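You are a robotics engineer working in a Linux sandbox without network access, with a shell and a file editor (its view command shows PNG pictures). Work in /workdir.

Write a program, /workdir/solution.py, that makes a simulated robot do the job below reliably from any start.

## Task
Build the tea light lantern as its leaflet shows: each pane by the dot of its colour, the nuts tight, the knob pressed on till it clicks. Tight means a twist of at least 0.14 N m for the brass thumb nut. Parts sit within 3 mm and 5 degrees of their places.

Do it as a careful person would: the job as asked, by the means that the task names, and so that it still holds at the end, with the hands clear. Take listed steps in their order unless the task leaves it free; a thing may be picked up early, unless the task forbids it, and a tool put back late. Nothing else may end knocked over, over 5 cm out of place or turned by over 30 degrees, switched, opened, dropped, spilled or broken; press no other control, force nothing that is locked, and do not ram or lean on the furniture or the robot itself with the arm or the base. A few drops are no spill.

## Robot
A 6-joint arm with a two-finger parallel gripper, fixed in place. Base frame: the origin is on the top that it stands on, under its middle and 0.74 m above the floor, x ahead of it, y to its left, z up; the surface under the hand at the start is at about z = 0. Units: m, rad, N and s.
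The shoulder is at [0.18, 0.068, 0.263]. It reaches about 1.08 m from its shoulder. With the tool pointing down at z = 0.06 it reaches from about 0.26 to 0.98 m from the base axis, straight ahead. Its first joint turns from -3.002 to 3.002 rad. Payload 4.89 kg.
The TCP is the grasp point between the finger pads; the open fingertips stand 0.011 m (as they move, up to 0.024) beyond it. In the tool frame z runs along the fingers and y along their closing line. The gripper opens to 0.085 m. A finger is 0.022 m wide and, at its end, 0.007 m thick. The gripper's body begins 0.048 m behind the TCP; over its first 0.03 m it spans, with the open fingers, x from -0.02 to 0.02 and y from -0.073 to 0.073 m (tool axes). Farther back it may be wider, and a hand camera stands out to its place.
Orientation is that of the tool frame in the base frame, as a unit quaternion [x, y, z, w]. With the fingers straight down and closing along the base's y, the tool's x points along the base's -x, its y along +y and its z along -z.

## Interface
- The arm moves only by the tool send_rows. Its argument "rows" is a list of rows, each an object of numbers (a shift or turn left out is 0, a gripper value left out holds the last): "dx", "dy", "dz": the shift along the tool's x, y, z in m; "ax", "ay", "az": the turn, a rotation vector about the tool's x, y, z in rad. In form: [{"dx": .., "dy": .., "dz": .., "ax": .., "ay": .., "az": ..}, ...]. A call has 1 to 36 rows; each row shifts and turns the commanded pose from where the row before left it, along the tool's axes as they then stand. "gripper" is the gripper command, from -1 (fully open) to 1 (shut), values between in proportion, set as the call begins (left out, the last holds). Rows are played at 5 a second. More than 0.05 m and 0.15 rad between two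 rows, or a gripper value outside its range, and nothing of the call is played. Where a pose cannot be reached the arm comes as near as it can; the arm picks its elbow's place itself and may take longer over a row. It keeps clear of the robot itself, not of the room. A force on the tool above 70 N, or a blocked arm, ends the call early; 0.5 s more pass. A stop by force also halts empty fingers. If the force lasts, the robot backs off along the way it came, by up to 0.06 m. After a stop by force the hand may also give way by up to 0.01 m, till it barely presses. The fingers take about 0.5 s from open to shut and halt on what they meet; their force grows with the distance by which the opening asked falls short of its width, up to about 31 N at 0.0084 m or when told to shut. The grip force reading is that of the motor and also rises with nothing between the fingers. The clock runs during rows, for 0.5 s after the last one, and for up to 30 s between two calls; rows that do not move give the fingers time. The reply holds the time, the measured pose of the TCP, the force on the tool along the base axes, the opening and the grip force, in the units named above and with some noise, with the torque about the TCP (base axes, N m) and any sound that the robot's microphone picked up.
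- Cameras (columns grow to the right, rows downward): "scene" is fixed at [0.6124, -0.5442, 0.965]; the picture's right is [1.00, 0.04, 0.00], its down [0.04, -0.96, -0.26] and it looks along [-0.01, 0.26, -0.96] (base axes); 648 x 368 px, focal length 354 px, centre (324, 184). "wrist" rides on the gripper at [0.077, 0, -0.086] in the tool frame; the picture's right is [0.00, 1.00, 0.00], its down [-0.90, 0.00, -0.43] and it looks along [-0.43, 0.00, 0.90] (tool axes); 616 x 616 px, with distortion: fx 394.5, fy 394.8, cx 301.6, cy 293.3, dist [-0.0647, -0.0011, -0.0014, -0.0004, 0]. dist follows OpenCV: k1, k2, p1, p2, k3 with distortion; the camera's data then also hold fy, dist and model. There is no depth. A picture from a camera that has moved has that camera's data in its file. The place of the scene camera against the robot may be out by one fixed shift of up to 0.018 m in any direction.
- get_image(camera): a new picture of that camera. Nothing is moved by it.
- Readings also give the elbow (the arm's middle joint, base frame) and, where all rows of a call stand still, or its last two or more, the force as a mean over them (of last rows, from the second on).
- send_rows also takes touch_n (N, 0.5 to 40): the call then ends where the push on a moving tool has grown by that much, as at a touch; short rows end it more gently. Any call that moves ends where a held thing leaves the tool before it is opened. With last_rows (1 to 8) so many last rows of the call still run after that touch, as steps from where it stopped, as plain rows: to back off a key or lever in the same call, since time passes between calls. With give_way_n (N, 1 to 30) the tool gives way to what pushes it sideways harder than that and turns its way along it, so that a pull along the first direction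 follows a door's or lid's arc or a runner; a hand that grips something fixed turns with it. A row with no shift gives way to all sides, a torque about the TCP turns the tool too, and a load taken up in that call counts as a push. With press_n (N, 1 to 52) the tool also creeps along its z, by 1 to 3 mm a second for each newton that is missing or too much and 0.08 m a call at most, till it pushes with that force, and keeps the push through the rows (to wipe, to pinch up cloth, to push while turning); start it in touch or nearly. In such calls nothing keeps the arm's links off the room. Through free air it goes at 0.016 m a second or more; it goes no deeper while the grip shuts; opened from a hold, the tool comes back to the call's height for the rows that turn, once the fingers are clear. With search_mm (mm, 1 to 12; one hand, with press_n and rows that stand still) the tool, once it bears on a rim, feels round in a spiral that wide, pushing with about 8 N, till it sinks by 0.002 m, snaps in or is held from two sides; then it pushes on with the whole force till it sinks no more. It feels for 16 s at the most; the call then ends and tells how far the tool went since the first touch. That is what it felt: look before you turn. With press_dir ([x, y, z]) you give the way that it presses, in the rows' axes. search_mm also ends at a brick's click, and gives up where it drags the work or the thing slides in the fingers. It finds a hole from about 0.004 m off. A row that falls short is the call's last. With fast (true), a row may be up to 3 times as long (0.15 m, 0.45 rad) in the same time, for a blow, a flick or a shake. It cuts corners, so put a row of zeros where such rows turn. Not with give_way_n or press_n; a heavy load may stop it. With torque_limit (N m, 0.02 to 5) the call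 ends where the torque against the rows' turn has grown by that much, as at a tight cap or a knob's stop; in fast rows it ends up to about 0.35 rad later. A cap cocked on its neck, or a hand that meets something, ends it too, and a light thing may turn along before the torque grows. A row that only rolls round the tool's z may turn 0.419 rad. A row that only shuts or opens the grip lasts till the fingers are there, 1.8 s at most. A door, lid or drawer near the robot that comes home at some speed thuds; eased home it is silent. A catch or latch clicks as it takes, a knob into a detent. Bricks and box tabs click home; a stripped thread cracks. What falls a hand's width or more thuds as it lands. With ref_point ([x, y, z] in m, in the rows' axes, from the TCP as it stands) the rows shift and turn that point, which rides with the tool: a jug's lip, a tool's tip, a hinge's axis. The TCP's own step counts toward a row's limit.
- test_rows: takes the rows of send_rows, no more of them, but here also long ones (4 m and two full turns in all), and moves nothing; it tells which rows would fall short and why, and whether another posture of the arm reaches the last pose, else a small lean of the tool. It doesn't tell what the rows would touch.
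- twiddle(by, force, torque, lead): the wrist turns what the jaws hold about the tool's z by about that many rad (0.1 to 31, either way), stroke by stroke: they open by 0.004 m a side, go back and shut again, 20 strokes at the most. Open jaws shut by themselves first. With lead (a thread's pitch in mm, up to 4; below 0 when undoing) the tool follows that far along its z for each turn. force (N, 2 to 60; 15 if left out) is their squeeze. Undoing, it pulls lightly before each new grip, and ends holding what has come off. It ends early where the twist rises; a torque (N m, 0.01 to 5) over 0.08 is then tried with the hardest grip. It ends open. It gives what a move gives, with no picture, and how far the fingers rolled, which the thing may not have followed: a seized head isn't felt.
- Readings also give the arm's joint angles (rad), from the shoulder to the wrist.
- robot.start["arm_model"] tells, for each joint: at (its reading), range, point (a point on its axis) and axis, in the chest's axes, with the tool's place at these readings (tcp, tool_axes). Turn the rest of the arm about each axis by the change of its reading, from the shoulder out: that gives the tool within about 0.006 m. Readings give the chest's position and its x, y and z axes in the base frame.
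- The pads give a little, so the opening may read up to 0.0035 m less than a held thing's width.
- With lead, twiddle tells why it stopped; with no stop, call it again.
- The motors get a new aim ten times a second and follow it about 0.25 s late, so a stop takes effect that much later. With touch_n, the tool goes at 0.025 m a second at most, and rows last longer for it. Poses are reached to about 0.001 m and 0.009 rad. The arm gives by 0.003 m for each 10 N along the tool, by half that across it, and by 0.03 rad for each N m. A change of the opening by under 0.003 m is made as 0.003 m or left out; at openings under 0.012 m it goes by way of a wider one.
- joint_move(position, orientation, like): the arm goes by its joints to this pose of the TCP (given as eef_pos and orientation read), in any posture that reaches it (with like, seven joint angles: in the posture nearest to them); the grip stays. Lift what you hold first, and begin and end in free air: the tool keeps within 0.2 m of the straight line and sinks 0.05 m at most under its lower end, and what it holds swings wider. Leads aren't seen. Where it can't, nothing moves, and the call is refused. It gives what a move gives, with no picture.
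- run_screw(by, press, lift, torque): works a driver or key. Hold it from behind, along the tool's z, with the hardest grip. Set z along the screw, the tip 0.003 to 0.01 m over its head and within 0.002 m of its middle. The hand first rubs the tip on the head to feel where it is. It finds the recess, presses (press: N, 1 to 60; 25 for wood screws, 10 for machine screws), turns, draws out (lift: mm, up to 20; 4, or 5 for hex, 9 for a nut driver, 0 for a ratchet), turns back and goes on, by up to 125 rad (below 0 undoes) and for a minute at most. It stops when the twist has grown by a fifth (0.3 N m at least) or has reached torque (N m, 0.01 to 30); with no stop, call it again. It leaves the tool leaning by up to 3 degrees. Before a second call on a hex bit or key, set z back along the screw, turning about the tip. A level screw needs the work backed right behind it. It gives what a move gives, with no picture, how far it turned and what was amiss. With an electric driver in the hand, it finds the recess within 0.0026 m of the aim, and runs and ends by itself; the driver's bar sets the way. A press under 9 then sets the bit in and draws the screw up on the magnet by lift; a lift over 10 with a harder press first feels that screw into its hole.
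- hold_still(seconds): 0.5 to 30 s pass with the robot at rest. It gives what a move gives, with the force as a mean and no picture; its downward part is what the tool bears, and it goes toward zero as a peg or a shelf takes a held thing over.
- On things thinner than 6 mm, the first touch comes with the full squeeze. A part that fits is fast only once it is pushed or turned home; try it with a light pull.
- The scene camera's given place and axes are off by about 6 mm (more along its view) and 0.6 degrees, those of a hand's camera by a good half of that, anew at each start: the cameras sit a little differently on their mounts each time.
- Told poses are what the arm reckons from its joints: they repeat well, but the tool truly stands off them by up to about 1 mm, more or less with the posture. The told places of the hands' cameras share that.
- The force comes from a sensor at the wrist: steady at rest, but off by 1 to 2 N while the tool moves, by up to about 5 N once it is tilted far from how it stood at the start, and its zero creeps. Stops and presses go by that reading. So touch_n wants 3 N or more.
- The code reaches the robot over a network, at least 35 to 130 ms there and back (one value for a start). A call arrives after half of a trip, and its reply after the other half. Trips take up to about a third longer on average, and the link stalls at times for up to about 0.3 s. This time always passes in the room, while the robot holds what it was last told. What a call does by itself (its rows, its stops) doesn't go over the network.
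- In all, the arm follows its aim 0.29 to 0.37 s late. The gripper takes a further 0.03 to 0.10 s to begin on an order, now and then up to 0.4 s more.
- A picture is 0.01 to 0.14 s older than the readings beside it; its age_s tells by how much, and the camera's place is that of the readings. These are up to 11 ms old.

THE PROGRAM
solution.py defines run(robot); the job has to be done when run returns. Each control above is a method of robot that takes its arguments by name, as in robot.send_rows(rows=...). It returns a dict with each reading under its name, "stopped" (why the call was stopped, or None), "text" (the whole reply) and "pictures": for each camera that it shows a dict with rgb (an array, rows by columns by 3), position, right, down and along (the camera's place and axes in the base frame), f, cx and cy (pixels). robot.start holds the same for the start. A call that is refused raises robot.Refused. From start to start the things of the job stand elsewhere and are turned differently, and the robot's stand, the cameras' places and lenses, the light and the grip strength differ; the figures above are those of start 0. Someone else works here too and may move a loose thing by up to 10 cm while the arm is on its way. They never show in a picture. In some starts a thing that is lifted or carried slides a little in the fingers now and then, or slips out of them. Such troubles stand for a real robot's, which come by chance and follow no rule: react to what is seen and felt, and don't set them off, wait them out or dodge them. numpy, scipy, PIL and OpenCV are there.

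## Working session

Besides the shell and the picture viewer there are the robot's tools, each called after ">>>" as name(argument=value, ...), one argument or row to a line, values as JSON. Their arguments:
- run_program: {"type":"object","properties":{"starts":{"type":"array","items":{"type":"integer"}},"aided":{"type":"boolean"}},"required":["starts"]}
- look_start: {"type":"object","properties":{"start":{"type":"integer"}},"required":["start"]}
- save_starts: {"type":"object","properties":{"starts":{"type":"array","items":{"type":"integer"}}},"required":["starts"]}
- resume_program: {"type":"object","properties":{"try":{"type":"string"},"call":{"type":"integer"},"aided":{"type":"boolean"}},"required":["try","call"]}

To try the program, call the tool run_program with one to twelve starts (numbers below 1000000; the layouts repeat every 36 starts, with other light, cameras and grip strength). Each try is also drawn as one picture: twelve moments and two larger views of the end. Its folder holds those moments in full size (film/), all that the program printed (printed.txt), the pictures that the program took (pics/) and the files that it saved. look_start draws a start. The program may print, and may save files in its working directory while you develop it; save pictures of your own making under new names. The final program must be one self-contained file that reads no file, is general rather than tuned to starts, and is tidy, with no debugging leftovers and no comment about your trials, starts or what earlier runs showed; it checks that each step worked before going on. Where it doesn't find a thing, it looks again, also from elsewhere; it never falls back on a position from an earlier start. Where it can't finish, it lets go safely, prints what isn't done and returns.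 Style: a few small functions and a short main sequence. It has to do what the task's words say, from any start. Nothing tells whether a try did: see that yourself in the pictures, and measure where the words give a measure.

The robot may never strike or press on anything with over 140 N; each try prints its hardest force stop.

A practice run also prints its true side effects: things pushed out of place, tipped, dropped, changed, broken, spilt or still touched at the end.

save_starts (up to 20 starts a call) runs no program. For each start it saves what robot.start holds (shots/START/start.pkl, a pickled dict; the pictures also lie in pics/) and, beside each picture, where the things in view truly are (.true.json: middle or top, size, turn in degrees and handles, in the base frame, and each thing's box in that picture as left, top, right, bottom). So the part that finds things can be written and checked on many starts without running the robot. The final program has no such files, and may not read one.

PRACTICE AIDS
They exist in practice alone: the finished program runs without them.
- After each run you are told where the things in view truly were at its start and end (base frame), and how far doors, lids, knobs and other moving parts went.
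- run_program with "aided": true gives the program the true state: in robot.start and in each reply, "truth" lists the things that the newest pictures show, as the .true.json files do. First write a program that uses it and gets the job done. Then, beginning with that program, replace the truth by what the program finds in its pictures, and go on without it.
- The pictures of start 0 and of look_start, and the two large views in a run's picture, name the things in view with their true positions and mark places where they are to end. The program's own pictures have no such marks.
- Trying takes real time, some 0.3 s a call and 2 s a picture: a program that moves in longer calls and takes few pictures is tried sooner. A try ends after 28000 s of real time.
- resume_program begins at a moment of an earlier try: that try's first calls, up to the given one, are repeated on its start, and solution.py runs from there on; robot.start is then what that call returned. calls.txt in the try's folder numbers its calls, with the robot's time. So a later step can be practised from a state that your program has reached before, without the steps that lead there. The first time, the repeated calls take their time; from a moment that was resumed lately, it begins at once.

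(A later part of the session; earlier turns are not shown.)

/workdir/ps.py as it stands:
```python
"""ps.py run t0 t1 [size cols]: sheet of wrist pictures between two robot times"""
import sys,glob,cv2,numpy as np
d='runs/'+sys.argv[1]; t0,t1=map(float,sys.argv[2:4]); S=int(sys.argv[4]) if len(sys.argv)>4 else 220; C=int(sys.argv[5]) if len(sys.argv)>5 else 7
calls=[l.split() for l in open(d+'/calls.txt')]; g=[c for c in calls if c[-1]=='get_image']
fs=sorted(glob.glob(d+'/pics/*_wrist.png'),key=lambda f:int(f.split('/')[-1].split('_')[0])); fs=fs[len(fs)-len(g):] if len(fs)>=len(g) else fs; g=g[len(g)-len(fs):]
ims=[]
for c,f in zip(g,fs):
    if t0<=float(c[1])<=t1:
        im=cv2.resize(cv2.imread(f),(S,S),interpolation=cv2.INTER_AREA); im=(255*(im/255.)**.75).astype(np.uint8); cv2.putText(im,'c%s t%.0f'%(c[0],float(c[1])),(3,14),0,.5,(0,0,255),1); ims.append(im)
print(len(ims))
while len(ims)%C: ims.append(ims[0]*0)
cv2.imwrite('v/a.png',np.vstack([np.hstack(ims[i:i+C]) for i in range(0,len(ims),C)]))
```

```bash
cd /workdir && cat src/d_vision.py
```

```text
# ---------------------------------------------------------------- pictures

def camera_pose(picture):
    told = np.eye(4)
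    told[:3, :3] = Rotation.from_matrix(np.c_[picture["right"], picture["down"], picture["along"]]).as_matrix()
    told[:3, 3] = np.array(picture["position"]) * 1000
    return told


class View:
    """One picture of the wrist camera, taken from a tool pose with the camera at its seat on the hand."""

    def __init__(self, picture, tool, seat, gap, wood):
        self.tool, self.pose = tool, tool @ seat
        self.focus = np.array([picture["f"], picture.get("fy", picture["f"])])
        self.middle = np.array([picture["cx"], picture["cy"]])
        self.lens = picture.get("dist", np.zeros(5))
        self.image = cv2.GaussianBlur(picture["rgb"].astype(np.float32), (0, 0), 0.7)
        logs = np.log(self.image + 8)
        self.tones = np.dstack([logs.mean(2), -np.diff(logs)]) - wood.astype(np.float32)
        self.masks = {}
        along_x, along_y = (cv2.Sobel(logs, cv2.CV_32F, *order) / 8 for order in ((1, 0), (0, 1)))
        xx, yy, xy = (along_x ** 2).sum(2), (along_y ** 2).sum(2), (along_x * along_y).sum(2)
        self.grain = np.dstack([xx - yy, 2 * xy]) / (xx + yy + 0.002)[..., None]
        self.open = np.ones(self.image.shape[:2], np.uint8)
        for piece in fingers(round(gap) + 2):
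            cv2.fillConvexPoly(self.open, cv2.convexHull(self.project(piece, inv(seat)).astype(np.int32)), 0)
        self.open = cv2.erode(self.open, np.ones((7, 7)), borderValue=0)
        self.rgb = picture["rgb"]  # dev

    def mask(self, colour):
        if colour not in self.masks:
            light, red, yellow = cv2.split(self.tones)
            strength, hue = cv2.cartToPolar(red, yellow, angleInDegrees=True)
            self.masks[colour] = np.uint8(np.any([
                ((hue - hue_from) % 360 <= hue_to - hue_from) & (pale <= strength) & (strength < strong)
                & (dark < light) & (light < bright)
                for name, (hue_from, hue_to), (pale, strong), (dark, bright) in COLOURS if name == colour], axis=0))
            if colour in GLARE:
                self.masks[colour] |= cv2.inRange(self.image, *GLARE[colour]) > 0
        return self.masks[colour]

    def table_only(self):
        """A light copy that keeps no more than where the bare table shows."""
        light = copy.copy(self)
        light.masks, light.image, light.tones, light.grain = {"table": self.mask("table")}, None, None, None
        return light

    def project(self, points, to_camera=None):
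        local = apply(inv(self.pose) if to_camera is None else to_camera, points)
        x, y = (np.clip(local[..., k] / np.maximum(local[..., 2], 1), -1.5, 1.5) for k in (0, 1))
        k1, k2, p1, p2, k3 = self.lens
        square = x * x + y * y
        gain = 1 + square * (k1 + square * (k2 + square * k3))
        return np.stack([x * gain + 2 * p1 * x * y + p2 * (square + 2 * x * x),
                         y * gain + 2 * p2 * x * y + p1 * (square + 2 * y * y)], -1) * self.focus + self.middle

    def shows(self, pixels):
        return sample(self.open, pixels, cv2.INTER_NEAREST) > 0

    def edges(self, shape, place, others=(), most=600):
        """The edges of a shape that nothing hides, in the shape's own frame; of those that crowd, the nearest."""
        eye = (inv(place) @ self.pose)[:3, 3]
        points, directions = shape.outline(eye)
        distances = norm(points - eye, axis=1)
        order = np.argsort(distances)
        cells = self.project(apply(place, points[order])) // (2 * self.focus[0] / distances.mean())
        kept = np.sort(order[np.unique(cells @ (1, 10000), return_index=True)[1]])
        points, directions = (array[kept[::len(kept) // most + 1]] for array in (points, directions))
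        rays = points[:, None] + unit(eye - points)[:, None] * (np.arange(1, 42) ** 1.3)[:, None]
        free = self.shows(self.project(apply(place, points))) & (shape.distance(rays).min(1) > -0.15)
        rays = apply(place, rays)
        for other in others:
            near = free & (norm(rays[..., :2] - other.pose[:2, 3], axis=2).min(1) < other.shape.radius + 30)
            if near.any():
                free[near] = other.distance(rays[near]).min(1) > 0.8
        return points[free], directions[free]

    def normals(self, points, directions):
        pixels = self.project(points)
        return pixels, unit(self.project(points + 0.1 * directions) - pixels)[:, ::-1] * (1, -1)

    def agreement(self, pixels, normals):
        """How well the picture's edges run across the normals at these pixels, from -1 to 1."""
        grain = sample(self.grain, pixels)
        return grain[..., 0] * (normals[:, 0] ** 2 - normals[:, 1] ** 2) + grain[..., 1] * 2 * normals.prod(1)

    def snap(self, pixels, normals, reach):
        """Moves each pixel along its normal onto the clearest edge; tells also which found one."""
        steps = np.arange(-reach - 1, reach + 1.1, 0.5)
        lines = pixels[:, None] + normals[:, None] * steps[:, None]
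        beside = normals[:, None, ::-1] * (1, -1)
        profile = sum(sample(self.image, lines + k * beside, cv2.INTER_CUBIC) for k in (-1, 0, 1)) / 3
        slope, steps = norm(profile[:, 2:] - profile[:, :-2], axis=2), steps[1:-1]
        peaks = (slope[:, 1:-1] >= slope[:, 2:]) & (slope[:, 1:-1] >= slope[:, :-2]) & (slope[:, 1:-1] > 3)
        best = np.argmax(peaks * (slope ** 0.5 * np.exp(-0.5 * (steps / reach) ** 2))[:, 1:-1], axis=1) + 1
        left, top, right = (slope[np.arange(len(best)), best + k] for k in (-1, 0, 1))
        offset = steps[best] + 0.25 * (left - right) / np.minimum(left - 2 * top + right, -1e-6)
        return pixels + normals * offset[:, None], peaks.any(1)


def sample(image, pixels, method=cv2.INTER_LINEAR):
    shape = pixels.shape[:-1]
    if not pixels.size:
        return np.zeros(shape + image.shape[2:])
    values = cv2.remap(image, pixels.reshape(-1, shape[-1], 2).astype(np.float32), None, method)
    return values.reshape(shape + image.shape[2:])


def match(views, shape, place, reach, turns=(0.0,), others=(), axes=None):
    """The pose at which a shape's edges fit best, and how well they do.

    The shape is slid along the x and y of the axes and turned about their z; by default they lie level.
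    """
    axes = flat(*place[:3, 3]) if axes is None else axes
    steps = np.linspace(-reach, reach, 2 * min(16, int(reach * 1.6)) + 1)
    shifts = np.array(list(itertools.product(steps, steps)))
    best, best_score = place, -1.0
    for turn in turns:
        trial = axes @ flat(yaw=turn) @ inv(axes) @ place
        total, count = np.zeros(len(shifts)), 30
        for view in views:
            points, directions = view.edges(shape, trial, others, 150)
            points = apply(trial, points)
            pixels, normals = view.normals(points, directions @ trial[:3, :3].T)
            drift = np.array([view.project(points + axis) - pixels for axis in axes[:3, :2].T])
            total += view.agreement(pixels + np.tensordot(shifts, drift, 1), normals).sum(1)
            count += len(points)
        if total.max() / count > best_score:
            best, best_score = pose(axes[:3, :2] @ shifts[total.argmax()]) @ trial, total.max() / count
    return best, best_score


def fit_edges(views, shape, to_camera, changes, spread, others, reaches):
    """The small changes that lay a shape's edges onto the pictures' edges.

    to_camera(changes, view) is the shape's pose in that camera; spread tells how large each change may be.
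    """
    for reach in reaches:
        pairs = []
        for view in views:
            place = view.pose @ to_camera(changes, view)
            points, directions = view.edges(shape, place, others)
            pixels, normals = view.normals(apply(place, points), directions @ place[:3, :3].T)
            pixels, found = view.snap(pixels, normals, reach)
            pairs.append((view, points[found], pixels[found], normals[found]))

        def misses(values):
            across = np.concatenate([((view.project(points, to_camera(values, view)) - pixels) * normals).sum(1)
                                     for view, points, pixels, normals in pairs])
            scale = max(0.4, reach / 5)
            return np.r_[np.sign(across) * np.sqrt(np.log1p((across / scale) ** 2)), values / spread]

        changes = least_squares(misses, changes, x_scale=spread, max_nfev=12).x
    return changes


def refine(views, shape, place, spread, others=(), axes=None, reaches=(3, 2, 1.5)):
    """Fits a pose to a fraction of a pixel; spread bounds the shifts along the axes and the turns about them."""
    axes = place if axes is None else axes
    free = np.nonzero(spread)[0]

    def moved(changes):
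        values = np.zeros(6)
        values[free] = changes
        return axes @ pose(values[:3], values[3:]) @ inv(axes) @ place

    return moved(fit_edges(views, shape, lambda changes, view: inv(view.pose) @ moved(changes),
                           np.zeros(len(free)), np.array(spread)[free], others, reaches))


class Imprint:
    """The edges of a thing just where one picture shows them, to be looked for in later pictures."""

    def __init__(self, view, shape, place):
        points, directions = view.edges(shape, place)
        to_camera = inv(view.pose) @ place
        pixels, normals = view.normals(apply(place, points), directions @ place[:3, :3].T)
        snapped, found = view.snap(pixels, normals, 2.5)
        found &= view.agreement(snapped, normals) > 0.25
        shifts = (snapped - pixels) / view.focus * apply(to_camera, points)[:, 2:]
        self.points, self.directions = (points + shifts @ to_camera[:2, :3])[found], directions[found]

    def outline(self, eye):
        return self.points, self.directions

    def distance(self, points):
        return np.ones(points.shape[:-1])


def follow(view, imprint, hold):
    """Where a held thing is now, after any slide or swivel between the pads, and how well it fits there.

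    Of the changes that explain the picture, a small one and one straight down are preferred.
    """
    place, closing = view.tool @ hold, view.tool[:3, 1]
    pads = flat(*apply(view.tool, (0, 0, 15)), bearing(closing) + PI / 2) @ pose(turn=(PI / 2, 0, 0))
    points, directions = view.edges(imprint, place, most=120)
    slides = np.array(list(itertools.product(np.arange(-10, 10.1, 0.5), np.arange(-18, 6.1, 0.75))))
    shifts, unlikely = slides @ pads[:3, :2].T, abs(slides) @ (0.025, 0.004)
    best, best_score = place, -1.0
    for turn in np.arange(-12, 12.1, 0.75) * DEG:
        trial = pads @ flat(yaw=turn) @ inv(pads) @ place
        _, normals = view.normals(apply(trial, points), directions @ trial[:3, :3].T)
        scores = view.agreement(view.project(apply(trial, points) + shifts[:, None]), normals).mean(1)
        scores -= unlikely + 0.5 * abs(turn)
        if scores.max() > best_score:
            best, best_score = pose(shifts[scores.argmax()]) @ trial, scores.max()
    place = refine([view], imprint, best, (0.04, 0.3, 0.1, 0.003, 0.003, 0.004), axes=pads)
    return inv(view.tool) @ place, best_score


def calibrate(views, base):
    """Fits the base and the camera's seat on the hand to pictures from all round the base."""
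    def to_camera(changes, view):
        return inv(view.pose @ pose(changes[:3], changes[3:6])) @ base @ pose(changes[6:9], changes[9:])

    def misses(changes):
        return np.r_[np.ravel([view.project(plate, to_camera(changes, view)) - pixels
                               for view, pixels in zip(views, seen)]), changes / spread]

    spread = np.array([5, 5, 5, 0.02, 0.02, 0.02, 10, 10, 0.3, 0.001, 0.001, 0.1])
    plate = np.c_[CORNERS, np.full(4, PLATE_TOP)]
    seen = [view.project(apply(match([view], BASE, base, 32, np.arange(-6, 7, 1.5) * DEG)[0], plate)) for view in views]
    rough = least_squares(misses, np.zeros(12), x_scale=spread, loss="cauchy", f_scale=4).x
    changes = fit_edges(views, BASE, to_camera, rough, spread, (), (8, 5, 3, 2, 1.5))
    return pose(changes[:3], changes[3:6]), base @ pose(changes[6:9], changes[9:])


# ---------------------------------------------------------------- finding things

# Hue in degrees, saturation and brightness of each material, all taken against the table's wood.
# The panes let the ground show through, so that some of them take two ranges.
COLOURS = [("table", (-180, 180), (0, 0.075), (-1.2, 0.7)),
           ("slate", (-140, -100), (0.25, 0.55), (-2.0, -0.2)),
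           ("wax", (-150, -105), (0.13, 0.255), (-0.1, 2)),
           ("tin", (-140, -105), (0.23, 0.4), (-0.25, 2)),
           ("cork", (36, 62), (0.14, 0.32), (-0.8, 0.3)),
           ("walnut", (-60, 36), (0.11, 0.42), (-3, -0.25)),
           ("copper", (15, 45), (0.33, 1.0), (-3, 2)),
           ("brass", (66, 115), (0.25, 3), (-3, 2)),
           ("red", (-35, 36), (0.38, 3), (-3, 2)),
           ("yellow", (68, 98), (0.47, 3), (-3, 2)),
           ("green", (98, 205), (0.22, 3), (-3, 0)),
           ("green", (85, 98), (0.3, 0.47), (-3, -0.5)),
           ("blue", (-116, -55), (0.22, 3), (-3, 0)),
           ("blue", (-140, -110), (0.6, 3), (-3, 0))]
# In strong light the pale materials lose their tint; these are their least and greatest RGB values then.
GLARE = {"wax": ((248, 248, 225), (256, 256, 256)), "table": ((250, 225, 160), (256, 256, 220))}
DOT_TONES = {"red": (0.75, -0.2), "yellow": (0.06, 0.75), "green": (-0.65, 0.25), "blue": (-0.57, -0.8)}
WOOD = np.array([4.85, 0.12, 0.27])
MAP_SPAN, MAP_CELL = 1300, 10.0


def colour_share(views, colour, points):
    """At each point, the share of the pictures showing it that have this colour there, and their number."""
    hits = count = np.zeros(points.shape[:-1], np.float32)
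    for view in views:
        pixels = view.project(points)
        shown = view.shows(pixels)
        hits, count = hits + sample(view.mask(colour), pixels) * shown, count + shown
    return hits / np.maximum(count, 1), count


def open_table(views, things):
    """A map of the table as far as it shows bare or bears known things, with the gaps that small things leave."""
    steps = np.arange(-MAP_SPAN, MAP_SPAN, MAP_CELL)
    grid = np.dstack([*np.meshgrid(steps, steps), np.zeros((len(steps),) * 2)])
    bare = colour_share(views, "table", grid)[0] > 0.3
    for thing in things:
        bare |= norm(grid[..., :2] - thing.pose[:2, 3], axis=2) < thing.shape.radius
    for operation, size in ((cv2.MORPH_OPEN, 3), (cv2.MORPH_CLOSE, 15)):
        bare = cv2.morphologyEx(np.uint8(bare), operation, cv2.getStructuringElement(cv2.MORPH_ELLIPSE, (size, size)))
    return bare


def spots(views, shape, centre, span, level):
    """Yields the likeliest places for a shape, going by its colour alone."""
    steps = np.arange(-span - shape.radius, span + shape.radius, 2.5)
    grid = np.dstack([*np.meshgrid(centre[0] + steps, centre[1] + steps), np.full((len(steps),) * 2, level)])
    heights = {max(shape.height * 0.9, shape.height - 9), shape.height * 0.45}
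    filled = np.prod([colour_share(views, shape.colour, grid + UP * z)[0] for z in heights], axis=0)
    size = shape.radius / 2.5 * (0.3 if shape in (*STANDING_PANES, LYING_POST) else 0.5)
    peaks = cv2.GaussianBlur(filled, (0, 0), size) - cv2.GaussianBlur(filled, (0, 0), size * 2)
    while peaks.max() > 0.025:
        peak = grid[np.unravel_index(peaks.argmax(), peaks.shape)]
        near = norm(grid - peak, axis=2) < shape.radius * 1.3
        spot = np.average(grid[near], 0, np.maximum(peaks[near] - 0.5 * peaks.max(), 0))
        peaks[norm(grid - spot, axis=2) < shape.radius * 1.5] = 0
        yield spot


def facing(views, point, most=3):
    """The pictures that show a point best."""
    showing = [view for view in views if view.shows(view.project(point + np.c_[oblong(8, 8), np.zeros(4)])).all()]
    return sorted(showing, key=lambda view: norm(view.pose[:3, 3] - point))[:most]


def search(views, shape, place, reach, others=()):
    """The best fit of a shape near a place, however it is turned, and how well it fits."""
    turns = np.arange(0, PI / 2 if shape is POST else shape.period, 3.5 / shape.radius) if shape.period else (0,)
    place, _ = match(views, shape, place, reach, turns, others)
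    return locate(views, shape, place, others)


def locate(views, shape, place, others=(), reach=5):
    """The exact pose of a shape that stands about at a place, and how well it fits there. A pane leans in its slot."""
    turns = np.arange(-3, 4) / shape.radius if shape.period else (0,)
    trials = [place]
    if shape in STANDING_PANES:
        slot = flat(*apply(place, 7 * UP), yaw_of(place)) @ pose(turn=(0, -np.arcsin(place[2, 0]), 0))
        trials = [slot @ pose(turn=(lean * DEG, 0, 0)) @ flat(z=-7) for lean in (-6, -3, 0, 3, 6)]
    place, _ = max((match(views, shape, trial, reach, turns, others) for trial in trials), key=lambda fit: fit[1])
    spread = (3, 3, 0, 0.03 * (shape in STANDING_PANES), 0, 0.1 * bool(shape.period))
    place = refine(views, shape, place, spread, others)
    if shape is POST:
        place = grooves_turn(views, place, others)
    return match(views, shape, place, 0, others=others)


def locate_aslant(views, shape, place, others):
    """The pose of a shape that may have fallen with one side propped up, and how well it fits there."""
    trials, levels = [place], {max(0, place[2, 3] + rise) for rise in range(-21, 15, 7)}
    for turn in np.vstack([circle(degrees * DEG, count=6 + degrees // 4) for degrees in (7, 15, 24, 34, 45)]):
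        trial = place @ pose(UP * shape.height / 2, (*turn, 0)) @ flat(z=-shape.height / 2)
        lowest = apply(trial, shape.edges[:, :3])[:, 2].min()
        trials += [raised(trial, level - lowest) for level in levels]
    turns = np.arange(-2, 3) * 5 * DEG if shape.period else (0,)
    fits = [match(views, shape, trial, 0.6 * shape.radius, turns, others) for trial in trials]
    spread = (3, 3, 4, 0.1, 0.1, 0.05 * bool(shape.period))
    places = [refine(views, shape, place, spread, others, reaches=(8, 6, 4, 3, 2))
              for place, _ in sorted(fits, key=lambda fit: -fit[1])[:3]]
    return max((match(views, shape, place, 0, others=others) for place in places), key=lambda fit: fit[1])


def evidence(views, shape, place, others):
    """Grows with each edge of a shape that the pictures show at a pose, and falls with each that they do not."""
    edges = [(view, *view.edges(shape, place, others)) for view in views]
    return sum((view.agreement(*view.normals(apply(place, points), directions @ place[:3, :3].T)) - 0.3).sum()
               for view, points, directions in edges)


def right_way_up(views, thing, others):
    """A cup fills its place either way up; gives it the way that the pictures show."""
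    part, place = thing.shape.part, thing.pose @ thing.shape.rest
    if part not in TOPS:
        return thing
    upwards, downwards = sorted((place, place @ pose(UP * part.height, (PI, 0, 0))), key=tilt_of)
    on_side = tilt_of(upwards) > 60 * DEG
    if on_side == (part is TEA_LIGHT):
        place = max(upwards, downwards, key=lambda way: evidence(views, TOPS[part], way, others))
    elif part is TEA_LIGHT:
        place = upwards if has_colour(views, part, upwards) else downwards
    shape = min((shape for shape in [part, *FALLEN] if shape.part is part),
                key=lambda shape: abs(shape.tilt * DEG - tilt_of(place)))
    return Thing(shape, min((place @ flat(yaw=k * DEG) @ inv(shape.rest) for k in range(360)), key=tilt_of))


def grooves_turn(views, place, others):
    """A post's pose in the quarter turn in which the pictures show its grooves.

    They show by their lips and as notches in its top; a rod that stands before the top is no notch.
    """
    def notch_shows(view, side):
        notch, wood = oblong(0.8, 0.8, -7.3), np.vstack([oblong(0.8, 0.8, -7, y) for y in (-5.3, 5.3)])
        rod = colour_share([view], "brass", apply(side, np.c_[notch, np.full(4, POST.height)]))[0].max()
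        contrast = norm(tone([view], side, notch, POST.height) - tone([view], side, wood, POST.height))
        return (contrast - 0.6) * (1 - rod)

    turns = [place @ flat(yaw=k * PI / 2) for k in range(4)]
    notches = [sum(notch_shows(view, turn) for view in views) for turn in turns]
    lips = [evidence(views, GROOVES, turn, others) / 12 for turn in turns]
    return turns[np.argmax(np.add(notches, np.roll(notches, -1)) + lips)]


def slide_to_tint(view, place):
    """The pose of a pane that is seen edge on, slid along to where its tint begins on the table."""
    steps = np.arange(-26, 26, 0.25)
    points = apply(place, [[(x - 42, y, 0) for x in steps] for y in (-7, -0.5, 0.5, 7)])
    tint = np.tensordot((-0.5, 0.5, 0.5, -0.5), sample(view.tones, view.project(points))[..., 1:], 1)
    return place @ flat(steps[np.argmin(np.cumsum(norm(tint, axis=1) - 0.14))])


def has_colour(views, shape, place):
    """Whether the pictures show a shape's colour at a pose.

    A pane shows more of its own than of any other pane's, and unlike a line of tape it ends at its edges.
    """
    def share(colour, aside=0):
        return colour_share(views, colour, apply(place @ flat(aside), shape.inside))[0].mean()

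    if shape not in STANDING_PANES:
        return share(shape.colour) > 0.4
    beyond = max(share(shape.colour, aside) for aside in (-115, 115))
    return share(shape.colour) == max(map(share, PANE_COLOURS)) > max(0.15, 2 * beyond)


def tone(views, place, outline, z):
    """The typical colour along a level outline."""
    points = apply(place, np.c_[outline, np.full(len(outline), z)])
    return np.median(np.vstack([sample(view.tones, view.project(points)) for view in views]), axis=0)


def nearest_turn(place, before, period):
    """A pose turned by whole periods to be most like an earlier one."""
    return place @ flat(yaw=-round(yaw_of(inv(before) @ place) / period) * period)
```

```bash
cd /workdir && cat src/b_shapes.py; cat devhooks.py build.sh x151.py
```

```text
# ---------------------------------------------------------------- shapes

def circle(radius, x=0, y=0, count=48):
    angles = np.arange(count) * 2 * PI / count
    return np.c_[x + radius * np.cos(angles), y + radius * np.sin(angles)]


def oblong(half_x, half_y, x=0, y=0):
    return np.array([(-1, -1), (1, -1), (1, 1), (-1, 1)]) * (half_x, half_y) + (x, y)


def edge_points(start, end, face, other_face):
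    """Evenly spaced rows of point, direction and the normals of the two faces that meet there."""
    start, end, face, other_face = (np.reshape(array, (-1, 3)) for array in (start, end, face, other_face))
    ends = np.cumsum(norm(end - start, axis=1))
    stations = np.arange(0.9, ends[-1], 2.1)
    index = np.searchsorted(ends, stations)
    direction = unit(end - start)[index]
    points = end[index] - direction * (ends[index] - stations)[:, None]
    return np.hstack([points, direction, face[index], other_face[index]])


class Body:
    """An outline that is scaled along a profile of (scale, height) pairs."""

    def __init__(self, outline, profile, x=0, y=0):
        self.centre, self.half = np.array([x, y]), np.abs(outline).max(0)
        self.round = len(outline) > 20
        self.profile = np.array(profile, float)
        rings = np.array([np.c_[outline * scale + (x, y), np.full(len(outline), z)]
                          for scale, z in [(0, profile[0][1]), *profile, (0, profile[-1][1])]])
        beside = np.roll(rings, -1, 1)
        faces = unit(np.cross(beside[1:] - rings[:-1], rings[1:] - beside[:-1]))
        self.edges = np.vstack([
            edge_points(rings[1:-1], beside[1:-1], faces[:-1], faces[1:]),
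            edge_points(rings[1:-2], rings[2:-1], faces[1:-1], np.roll(faces, 1, 1)[1:-1])])

    def distance(self, points):
        """About how far the points lie outside; hollows count as filled."""
        offset, z = np.abs(points[..., :2] - self.centre), points[..., 2]
        nearest = np.full(z.shape, np.inf)
        for (scale0, z0), (scale1, z1) in zip(self.profile, self.profile[1:]):
            if z1 > z0:
                scale = np.interp(z, (z0, z1), (scale0, scale1))
                aside = (np.hypot(offset[..., 0], offset[..., 1]) - scale * self.half[0] if self.round else
                         np.maximum(offset[..., 0] - scale * self.half[0], offset[..., 1] - scale * self.half[1]))
                nearest = np.minimum(nearest, np.maximum(aside, np.maximum(z0 - z, z - z1)))
        return nearest


def turned(*profile, x=0, y=0):
    return Body(circle(1), profile, x, y)


def prism(outline, bottom, top):
    return Body(np.array(outline, float), [(1, bottom), (1, top)])


def mark(outline, z, normal=UP):
    """The edges of a hole or a dot in a level face; they show towards the normal."""
    points = np.c_[outline, np.full(len(outline), z)]
    normals = np.broadcast_to(normal, points.shape)
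    return edge_points(points, np.roll(points, -1, 0), normals, normals * 0)


class Shape:
    """A kind of part, standing on its origin. It looks the same again after a turn by its period.

    Its grip is its width between the pads, the height of the fingertips on it and the least height of their corners.
    """

    def __init__(self, name, colour, bodies, marks=(), period=0.0, grip=None):
        self.name, self.colour, self.bodies, self.period, self.grip = name, colour, bodies, period, grip
        self.part, self.tilt, self.rest, self.contrast = self, 0, flat(), 1.0
        self.edges = np.vstack([body.edges for body in bodies] + list(marks))
        self.radius = norm(self.edges[:, :2], axis=1).max()
        self.height = bodies[0].profile[:, 1].max()
        steps = np.linspace(-0.75, 0.75, 5)
        points = np.array(list(itertools.product(steps, steps, (0.3, 0.5, 0.7)))) * abs(bodies[0].edges[:, :3]).max(0)
        self.inside = points[bodies[0].distance(points) < 0]

    def distance(self, points):
        return np.min([body.distance(points) for body in self.bodies], axis=0)

    def outline(self, eye):
        """Points and directions of the edges that face an eye."""
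        point, direction, face, other_face = np.split(self.edges, 4, axis=1)
        front, other_front = (((eye - point) * normal).sum(1) > 0 for normal in (face, other_face))
        sharp = (face * other_face).sum(1) < 0.8
        shown = (front != other_front) | (sharp & front)
        return point[shown], direction[shown]


class Tipped(Shape):
    """A part that has tipped over towards its x by some degrees. It is gripped at its waist, a height on its axis."""

    def __init__(self, part, tilt, waist, width, colour=None):
        bodies = [prism(oblong(10, 10), 0, POST.height)] if part is POST else part.bodies
        super().__init__(part.name, colour or part.colour, bodies,
                         period=0 if tilt == 180 else PI if part in (POST, *PANES) else 2 * PI)
        edges = self.edges if part is POST else part.edges
        upended = part in PANES and width == part.grip[0]
        turn = pose(turn=(0, tilt * DEG, 0)) @ flat(z=-waist, yaw=PI / 2 * (part in PANES and not upended))
        self.part, self.tilt, self.waist = part, tilt, waist
        self.contrast = 0.87 if 0 < tilt < 180 and not upended else 1.0  # a part on its side shows fainter edges
        self.rest = raised(turn, -apply(turn, edges[:, :3])[:, 2].min())
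        self.edges = (edges.reshape(-1, 3) @ turn[:3, :3].T).reshape(-1, 12) + np.r_[self.rest[:3, 3], np.zeros(9)]
        self.radius, self.height = norm(self.edges[:, :2], axis=1).max(), self.edges[:, 2].max()
        self.inside = apply(self.rest, self.inside)
        self.grip = (width, apply(self.rest, UP * waist)[2] - 4.5, 1.5)

    def distance(self, points):
        return super().distance(apply(inv(self.rest), points))


def detail(body, edges):
    """Some edges that are looked for on their own, with the body that may hide them."""
    shape = Shape("detail", None, [body])
    shape.edges = edges
    return shape


ROD, ROD_TOP, PLATE_TOP, FRAME_TOP, DOT = 48, 112, 20, 105, 62
CORNERS = [(ROD, ROD), (-ROD, ROD), (-ROD, -ROD), (ROD, -ROD)]
SIDES = [(1, 0), (0, 1), (-1, 0), (0, -1)]
PANE_COLOURS = ("red", "yellow", "green", "blue")

BASE = Shape("base", "slate", period=PI / 2,
             bodies=[prism(oblong(72, 72), 0, PLATE_TOP)]
             + [turned((2.8, PLATE_TOP), (2.8, ROD_TOP - 1), (2, ROD_TOP), x=x, y=y) for x, y in CORNERS],
             marks=[mark(circle(6.5, DOT * x, DOT * y, 16), PLATE_TOP) for x, y in SIDES]
             + [mark(oblong(11.2, 11.2, x, y), PLATE_TOP) for x, y in CORNERS] + [mark(circle(29.2), PLATE_TOP)])
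COASTER = Shape("coaster", "cork", [turned((28, 0), (28, 13), (23, 13), (23, 8))], grip=(56, 6.5, 1.5))
HOLDER = Shape("holder", "brass", [turned((22, 0), (22, 13), (20.5, 13), (20.5, 2))], grip=(44, 6.5, 1.5))
TEA_LIGHT = Shape("tea light", "wax", [turned((19, 0), (19, 20)), turned((1, 20), (1, 28))], grip=(38, 12, 8))
TEA_LIGHT.inside[:, 2] = TEA_LIGHT.height  # only its top shows the wax
POST = Shape("post", "walnut", period=2 * PI, grip=(20, 50, 46), marks=[mark(circle(3.6, count=16), 78)],
             bodies=[prism([(-10, -10), (-2.25, -10), (-2.25, -4.8), (2.25, -4.8), (2.25, -10), (10, -10), (10, 10),
                            (-10, 10), (-10, 2.25), (-4.8, 2.25), (-4.8, -2.25), (-10, -2.25)], 0, 78)])
PANES = [Shape(colour + " pane", colour, [prism(oblong(42, 1.5), 0, 72)], period=PI, grip=(3, 41, 37))
         for colour in PANE_COLOURS]
FRAME = Shape("frame", "walnut", [prism(oblong(61, 61), 0, 10)], period=PI / 2, grip=(30, 1.5, 1.5),
              marks=[mark(circle(32.5), 10)] + [mark(circle(3.9, x, y, 16), 10) for x, y in CORNERS])
NUT = Shape("nut", "brass", [turned((7, 0), (7, 7), (11, 7.7), (11, 16), (8, 18))], grip=(22, 5, 1.5),
            marks=[mark(circle(3.4, count=16), 0, -UP)])
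COWL = Shape("cowl", "copper", [turned((31.3, 0), (31.3, 6.5), (37, 6.5), (37, 7.5), (14, 22), (14, 40), (12.5, 42),
                                       (3, 42), (3, 50))], grip=(28, 24, 22))
KNOB = Shape("knob", "walnut", [turned((8, 0), (8, 9), (10.8, 10.6), (12, 16.5), (11, 22), (7, 25.7))], grip=(24, 8, 3),
             marks=[mark(circle(3.4, count=16), 0, -UP)])
RACK = Shape("a pane's share of the rack", "cork", [prism(oblong(52, 19), 0, 20)])

# The upper lips of a post's grooves, and what tells a cup's top from its bottom: the foot of its wall, or its wick.
GROOVES = detail(POST.bodies[0], np.array([edge for edge in POST.bodies[0].edges
                                           if abs(max(edge[:2])) < 2.3 and edge[2] > 50]))
INWARDS = np.c_[-circle(1), np.zeros(48)]
TOPS = {COASTER: detail(turned((28, 0), (28, 8.5)), mark(circle(23), 8.5, INWARDS)),
        HOLDER: detail(turned((22, 0), (22, 2)), mark(circle(20.5), 2, INWARDS)),
        TEA_LIGHT: detail(TEA_LIGHT.bodies[0], TEA_LIGHT.bodies[1].edges)}

LYING_POST, POST_BY_ENDS = Tipped(POST, 90, 39, 20), Tipped(POST, 90, 39, 78)
FLAT_PANES = [Tipped(pane, 90, 36, 84) for pane in PANES]
UPENDED_PANES = [Tipped(pane, 90, 36, 3) for pane in PANES]
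STANDING_PANES = PANES + UPENDED_PANES
WHEELS = [Tipped(cup, 90, 6.5, cup.grip[0]) for cup in (COASTER, HOLDER)]
FALLEN = [LYING_POST, *FLAT_PANES, *UPENDED_PANES, *WHEELS, *[Tipped(NUT, tilt, 12, 22) for tilt in (70, 90, 180)],
          *[Tipped(KNOB, tilt, 16.5, 24) for tilt in (73, 80, 87, 180)],
          *[Tipped(cup, 180, 6.5, cup.grip[0]) for cup in (COASTER, HOLDER)],
          *[Tipped(TEA_LIGHT, tilt, 10, 38, "tin") for tilt in (90, 156)]]


class Thing:
    """A shape at a pose."""

    def __init__(self, shape, place):
        self.shape, self.pose = shape, place

    def distance(self, points):
        return self.shape.distance(apply(inv(self.pose), points))

    def middle(self):
        return apply(self.pose, UP * self.shape.height / 2)


class Lantern(Shape):
    """The base with all that has been built on it."""

    def __init__(self):
        super().__init__("lantern", BASE.colour, BASE.bodies, period=BASE.period)
        self.edges, self.parts = BASE.edges, []

    def add(self, shape, seat):
        self.parts.append(Thing(shape, seat))
        if shape in (FRAME, COWL):
            self.edges = np.vstack([self.edges, shape.edges + np.r_[seat[:3, 3], np.zeros(9)]])

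    def distance(self, points):
        return np.min([part.distance(points) for part in [BASE, *self.parts]], axis=0)

    def top(self):
        return max([ROD_TOP] + [part.pose[2, 3] + part.shape.height for part in self.parts])


def block(corners, x_from, x_to, spacing):
    """Points all through a four-cornered figure in the tool's y and z that is drawn out along its x."""
    a, b, c, d = np.array(corners, float)
    xs, across, along = (np.linspace(0, 1, int(length / spacing) + 2)
                         for length in (x_to - x_from, norm(b - a), norm(d - a)))
    figure = [(a + (b - a) * u) * (1 - v) + (d + (c - d) * u) * v for u in across for v in along]
    return np.array([(x_from + (x_to - x_from) * x, *point) for x in xs for point in figure])


@functools.cache
def fingers(gap):
    """The convex pieces of the fingers and the palm as points in the tool frame."""
    half, tip = gap / 2, fingertip(gap)
    finger = [block([(half, tip), (half + 8, tip), (half + 8, tip - 38), (half, tip - 38)], -11, 11, 5),
              block([(half + 8, tip - 4), (half + 15, tip - 9), (half + 17, tip - 47), (half, tip - 38)], -11, 11, 6),
              block([(half, tip - 39), (half + 36, tip - 47), (half / 2 + 54, -72), (14, -62)], -19, 19, 8)]
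    return finger + [piece * (1, -1, 1) for piece in finger] + [block(oblong(40, 20, 0, -72), -20, 20, 8)]


HAND_BODY = np.vstack([block(oblong(42, 50, 0, -138), -42, 42, 20), block(oblong(22, 25, 0, -104), 56, 106, 12),
                       block(oblong(22, 23, 0, -92), -76, -38, 12)])


def fingertip(gap):
    """How far the fingertips stand beyond the grasp point."""
    return np.interp(gap, (0, 30, 60, 85), (24, 24, 19.3, 11))


import pickle as _pk, time as _time, os as _os, glob as _glob
DEV_MOST=14; DEV_STOP=99; DEV_RESUME=None
_log=[None]; _t0=_time.time(); _shown=[]; _bench=[None]; _count=[0]; _truth={}
def note(*a):
    if _log[0] is None: _log[0]=open('log.txt','w')
    def f(x):
        if isinstance(x,np.ndarray): return '['+' '.join('%.2f'%v if abs(v)<10 else '%.1f'%v for v in x.ravel())+']'
        if isinstance(x,(float,np.floating)): return '%.2f'%x
        if isinstance(x,(tuple,list)): return '('+' '.join(f(y) for y in x)+')'
        return str(x)[:110]
    t=_bench[0].arm.reply['t'] if _bench[0] else 0
    print('%4.0f'%t,*map(f,a),file=_log[0],flush=True)
def snap(bench,v,reply):
    _bench[0]=bench; _count[0]+=1; v.number=_count[0]; tr=reply.get('truth')
    v.meta=dict(tool=v.tool,seat=bench.seat,gap=bench.arm.gap,wood=bench.wood,held=bench.held and bench.held.shape.name,hold=bench.hold,t=bench.arm.reply['t'],
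        things=[(_key(t.shape),t.pose) for t in bench.loose+list(bench.racks.values())],lantern=bench.lantern.pose,parts=[(t.shape.name,t.pose) for t in bench.lantern.shape.parts],truth=tr)
    _pk.dump(v.meta,open('view%03d.pkl'%_count[0],'wb'))
    if tr and bench.held:
        c=[t for t in (tr['things'] if isinstance(tr,dict) else tr) if bench.held.shape.name in t['name'] and (bench.held.shape is not TEA_LIGHT or 'white' in t['name'])]
        if c and norm(np.array([t['centre'] for t in c])*1000-bench.held.middle(),axis=1).min()<40:
            m=apply(v.tool@bench.hold,UP*(14 if bench.held.shape is TEA_LIGHT else bench.held.shape.height/2)); t=min(c,key=lambda t:norm(np.array(t['centre'])*1000-m))
            note('    v%d truth-est (tool axes)'%v.number,v.tool[:3,:3].T@(np.array(t['centre'])*1000-m),'tilt',t['tilt'])
def show(view,shape,place,others=()):
    p=view.project(apply(place,view.edges(shape,place,others)[0])); q=view.project(apply(place,shape.edges[:,:3]))
    c=(q.min(0)+q.max(0))/2; h=int(min(308,max(q.max(0)-q.min(0))/2+25)); lo=np.clip(c-h,0,616-2*h).astype(int); z=300/(2*h)
    im=cv2.resize(view.rgb[lo[1]:lo[1]+2*h,lo[0]:lo[0]+2*h,::-1],(300,300),interpolation=cv2.INTER_CUBIC if z>1 else cv2.INTER_AREA)
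    for r in (p-lo+.5)*z-.5: cv2.circle(im,tuple(np.round(r*16).astype(int).tolist()),10,(255,255,0),-1,cv2.LINE_AA,4)
    cv2.putText(im,'%s v%d t%.0f'%(shape.name,view.number,_bench[0].arm.reply['t']),(3,14),0,.45,(0,255,0),1)
    _shown.append(1); cv2.imwrite('show%03d.jpg'%len(_shown),im)
_SH={s.name:s for s in [BASE,*KIT,RACK]}
def _key(s): return s.name if s.part is s else (s.name,s.tilt,s.waist,s.grip[0])
def _shape(k): return _SH[k] if isinstance(k,str) else ([s for s in FALLEN if _key(s)==k] or [Tipped(_SH[k[0]],*k[1:])])[0]
def checkpoint(bench):
    bench.robot.hold_still(seconds=0.5); n=len(bench.lantern.shape.parts)
    d=dict(seat=bench.seat,told_seat=bench.told_seat,wood=bench.wood,dots=bench.dots,base=bench.lantern.pose,aim=bench.arm.aim,pose=bench.arm.pose,t=bench.arm.reply['t'],
        racks=[(k.name,t.pose) for k,t in bench.racks.items()],loose=[(_key(t.shape),t.pose) for t in bench.loose],built=[(t.shape.name,t.pose) for t in bench.lantern.shape.parts],
        overview=[getattr(v,'source',(None,v.number)) for v in bench.overview])
    _pk.dump(d,open('cp_%02d.pkl'%n,'wb')); note('CHECKPOINT',n,'real',_time.time()-_t0,'cpu',_time.process_time(),'MB',__import__('resource').getrusage(0).ru_maxrss//1000)
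def dev_begin(b):
    _bench[0]=b; t=b.robot.start['t']
    if t<1: return
    best=[(abs(d['t']+.6-t)+norm(d['pose'][:3,3]-b.arm.pose[:3,3]),f,d) for f in _glob.glob(DEV_RESUME or '/workdir/runs/*/cp_[0-9][0-9].pkl') for d in [_pk.load(open(f,'rb'))]]
    e,path,d=min(best,key=lambda x:x[0]); note('RESUME',path,e); here=_os.path.dirname(path)
    b.arm.aim=d['aim'] if e<3 else b.arm.aim; b.seat,b.told_seat,b.wood,b.dots=d['seat'],d['told_seat'],d['wood'],d['dots']; b.lantern.pose=d['base']
    b.racks={_SH[n]:Thing(RACK,p) for n,p in d.get('racks',[])}
    for n,p in d['loose']: b.put(Thing(_shape(n),p),p)
    for n,p in d['built']: b.lantern.shape.add(_SH[n],p)
    for src,k in d['overview']:
        v=load_views(src or here,[k])[0]; v.source=(src or here,k); b.overview.append(v.table_only())
    b.map=open_table(b.overview,b.things())
def dev_trouble(b,trouble):
    _count.append(1)
    if len(_count)>DEV_MOST or str(trouble).startswith('no ') and str(trouble).endswith('found'): raise SystemExit('dev stop: %s'%trouble)
    if 'slipped' in str(trouble): note(b.arm.reply['text'].replace('\n',' | ')[-89:])
def load_views(d,which=None):
    import json
    fs=[f for f in sorted(_glob.glob(d+'/pics/*_wrist.png'),key=lambda f:int(f.split('/')[-1].split('_')[0]))]; ps=sorted(_glob.glob(d+'/view*.pkl')); fs=fs[len(fs)-len(ps):]; out=[]
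    last=_pk.load(open(ps[-1],'rb'))
    for k,(f,p) in enumerate(zip(fs,ps),1):
        if which is not None and k not in which: continue
        P=json.load(open(f[:-4]+'.json')); P['rgb']=cv2.imread(f)[:,:,::-1].copy(); m=_pk.load(open(p,'rb'))
        v=View(P,m['tool'],last['seat'],m['gap'],last['wood']); v.number=k; v.meta=m; v.things=[Thing(_shape(n),q) for n,q in m['things']]
        if 'lantern' in m:
            v.lantern=Thing(Lantern(),m['lantern'])
            for n,q in m['parts']: v.lantern.shape.add(_SH[n],q)
        out.append(v)
    return out
_SH['junk']=Shape('junk','none',[turned((20,0),(20,30))])
#!/bin/bash
cd /workdir; cat src/*.py devhooks.py > solution.py; for a in "$@"; do if [ -f "$a" ]; then cat "$a" >> solution.py; else echo "$a" >> solution.py; fi; done; python lint.py
DEV_RESUME='/workdir/runs/060_start151/cp_00.pkl'; DEV_STOP=11
_db=dev_begin
def dev_begin(b):
    _db(b)
    for s,seat,_ in leaflet(b.dots)[:9]: b.lantern.shape.add(s,seat)
    b.loose=[t for t in b.loose if t.shape not in (COASTER,HOLDER,TEA_LIGHT,POST,*PANES[:3])]
    b.origin=flat(998,-434,6)
    b.review(np.array([950,-410,0.]))
```

```bash
cd /workdir && python ps.py 062_start159 2780 3070 200 8; tail -3 runs/062_start159/calls.txt
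```

```text
29
1265 3067.4 s send_rows
1266 3067.4 s get_image
1267 3069.1 s send_rows
```

View /workdir/v/a.png

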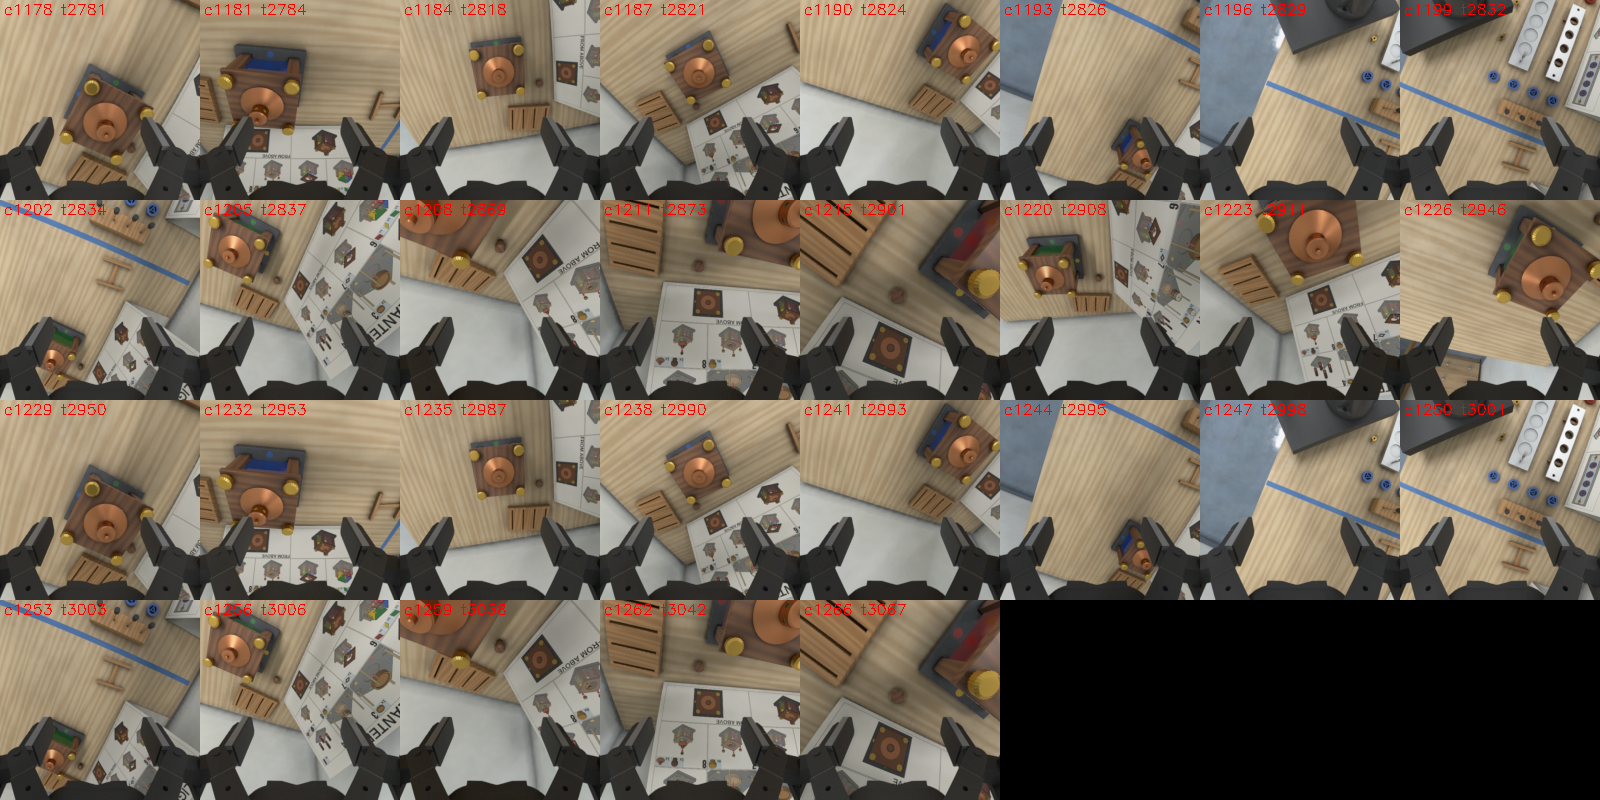

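```bash
cd /workdir && cat dev.py; ls runs/062_start159/pics | tail -5; cat src/a_geometry.py | sed -n 1,97p | head -60
```

```text
"""offline helpers"""
import glob,json,pickle,time,os,sys
_src=''.join(open(f).read() for f in sorted(glob.glob('/workdir/src/*.py')))
exec(compile(_src+open('/workdir/devhooks.py').read(),'sol','exec'))
np.set_printoptions(precision=2,suppress=True,linewidth=200)
CAM=np.eye(4); CAM[:3,:3]=np.c_[(0,1,0),(-0.9026,0,-0.4305),(-0.4305,0,0.9026)]; CAM[:3,3]=(76,0.8,-86.9)
def pic(f):
    P=json.load(open(f[:-4]+'.json')); P['rgb']=cv2.imread(f)[:,:,::-1].copy(); return P
def mkview(P,gap=85,mount=np.eye(4),wood=WOOD):
    return View(P,camera_pose(P)@inv(CAM),CAM@mount,gap,wood)
def truth(k):
    out={}
    for c in ('scene','wrist'):
        for t in json.load(open(f'/workdir/shots/{k%36}/pics/000_{c}.true.json'))['things']:
            out[(t['name'],tuple(t['centre']))]=t
    res=[]
    for t in out.values():
        n=t['name']; S=[s for s in [BASE,COASTER,HOLDER,TEA_LIGHT,POST,FRAME,NUT,COWL,KNOB]+PANES if s.name in n]
        if not S: continue
        res.append(Thing(S[0],flat(t['centre'][0]*1000,t['centre'][1]*1000,t['foot_top_z'][0]*1000,t['yaw']*DEG)))
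    return res
def overlay(v,things,z=2,box=None,others=True,size=None):
    pts=[v.project(apply(t.pose,v.edges(t.shape,t.pose,[o for o in things if o is not t] if others else [])[0])) for t in things]
    p=np.vstack(pts) if pts else np.zeros((0,2))
    lo,hi=(np.array([0,0]),np.array([616,616]))
    if box is not None:
        q=v.project(apply(box.pose,box.shape.edges[:,:3])); c=(q.min(0)+q.max(0))/2; h=int(min(308,max(q.max(0)-q.min(0))/2+12))
        lo=np.clip(c-h,0,616-2*h).astype(int); hi=lo+2*h
    if size: z=size/(hi[0]-lo[0])
    im=v.rgb[:,:,::-1].copy()
    cs,_=cv2.findContours(v.open,cv2.RETR_LIST,cv2.CHAIN_APPROX_NONE); cv2.drawContours(im,cs,-1,(0,0,255),1)
    s=int(round((hi[0]-lo[0])*z)); im=cv2.resize(im[lo[1]:hi[1],lo[0]:hi[0]],(s,s),interpolation=cv2.INTER_CUBIC if z>1 else cv2.INTER_AREA)
    for q in (p-lo+.5)*z-.5: cv2.circle(im,tuple(np.round(q*16).astype(int).tolist()),14,(255,255,0),-1,cv2.LINE_AA,4)
    return im
def sheet(ims,cols,out='/workdir/v/a.png'):
    ims=list(ims)
    while len(ims)%cols: ims.append(ims[0]*0)
    cv2.imwrite(out,np.vstack([np.hstack(ims[i:i+cols]) for i in range(0,len(ims),cols)]))
STARTS=[2,4,7,9,13,14,15,17,19,32,33]
def wrists(k): return [pic(f) for f in sorted(glob.glob(f'/workdir/runs/009_start{k}/pics/*wrist.png'))[-12:]]
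989_wrist.png
994_wrist.json
994_wrist.png
996_wrist.json
996_wrist.png
"""Builds the tea light lantern of the leaflet with the wrist camera and the sense of touch.

Lengths are in millimetres, angles in radians and poses are 4 x 4 matrices in the base frame.
"""
import contextlib
import copy
import functools
import heapq
import itertools

import cv2
import numpy as np
from numpy.linalg import inv, norm
from scipy.optimize import least_squares
from scipy.spatial.transform import Rotation

PI = np.pi
DEG = PI / 180
UP = np.array([0.0, 0.0, 1.0])


class Trouble(Exception):
    """A step did not work out."""


# ---------------------------------------------------------------- poses

def pose(shift=(0, 0, 0), turn=(0, 0, 0)):
    matrix = np.eye(4)
    matrix[:3, :3] = cv2.Rodrigues(np.array(turn, float))[0]
    matrix[:3, 3] = shift
    return matrix


def flat(x=0.0, y=0.0, z=0.0, yaw=0.0):
    return pose((x, y, z), (0, 0, yaw))


def pointing(point, yaw, lean=0.0):
    """Tool pose with the fingers down, leant towards the heading; the camera trails behind."""
    return flat(*point, yaw) @ pose(turn=(0, PI - lean, 0))


def raised(matrix, height):
    return flat(z=height) @ matrix


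def apply(matrix, points):
    return np.asarray(points, float) @ matrix[:3, :3].T + matrix[:3, 3]


def turn_of(matrix):
    return Rotation.from_matrix(matrix[:3, :3]).as_rotvec()


def yaw_of(matrix):
    return np.arctan2(matrix[1, 0], matrix[0, 0])


def tilt_of(matrix):
```

```bash
cd /workdir && ./build.sh "DEV_STOP=0" && echo ok
```

```text
unused []
ok
```

>>> run_program(
  starts=[159],
)

```text
start 159: the program ran to its end; ended at 88 s after 61 calls; force stops 0; side effects: none; picture: runs/063_start159/film.png
truly, at the start (base frame, m): slate lantern base middle [0.771, -0.32, 0.056], turned 39.0 degrees; cork coaster middle [0.596, -0.46, 0.007], turned -16.0 degrees; tea light holder middle [0.602, -0.273, 0.007], turned -83.0 degrees; white tea light middle [0.637, -0.176, 0.014], turned 35.0 degrees; grooved post middle [0.398, -0.276, 0.039], turned 44.0 degrees; grooved post middle [0.397, -0.095, 0.039], turned -91.0 degrees; grooved post middle [0.564, -0.131, 0.039], turned 130.0 degrees; grooved post middle [0.45, -0.284, 0.039], turned 157.0 degrees; red pane middle [0.987, -0.41, 0.042], turned -54.0 degrees; yellow pane middle [0.919, -0.459, 0.042], turned -54.0 degrees; green pane middle [1.019, -0.387, 0.042], turned -54.0 degrees; blue pane middle [0.951, -0.436, 0.042], turned -54.0 degrees; top frame middle [0.602, -0.026, 0.017], turned -42.0 degrees; copper vent cowl middle [0.528, -0.378, 0.025], turned -156.0 degrees; brass thumb nut middle [0.674, -0.496, 0.009], turned -143.0 degrees; brass thumb nut middle [0.754, -0.501, 0.009], turned 103.0 degrees
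truly, at the end (base frame, m): slate lantern base middle [0.771, -0.32, 0.056], turned 39.0 degrees; cork coaster middle [0.596, -0.46, 0.007], turned -16.0 degrees; tea light holder middle [0.602, -0.273, 0.007], turned -83.0 degrees; white tea light middle [0.637, -0.176, 0.014], turned 35.0 degrees; grooved post middle [0.398, -0.276, 0.039], turned 44.0 degrees; grooved post middle [0.397, -0.095, 0.039], turned -91.0 degrees; grooved post middle [0.564, -0.131, 0.039], turned 130.0 degrees; grooved post middle [0.45, -0.284, 0.039], turned 157.0 degrees; red pane middle [0.987, -0.41, 0.042], turned -54.0 degrees; yellow pane middle [0.919, -0.459, 0.042], turned -54.0 degrees; green pane middle [1.019, -0.387, 0.042], turned -54.0 degrees; blue pane middle [0.951, -0.436, 0.042], turned -54.0 degrees; top frame middle [0.602, -0.026, 0.017], turned -42.0 degrees; copper vent cowl middle [0.528, -0.378, 0.025], turned -156.0 degrees; brass thumb nut middle [0.674, -0.496, 0.009], turned -143.0 degrees; brass thumb nut middle [0.754, -0.501, 0.009], turned 103.0 degrees
The lantern is built.
```

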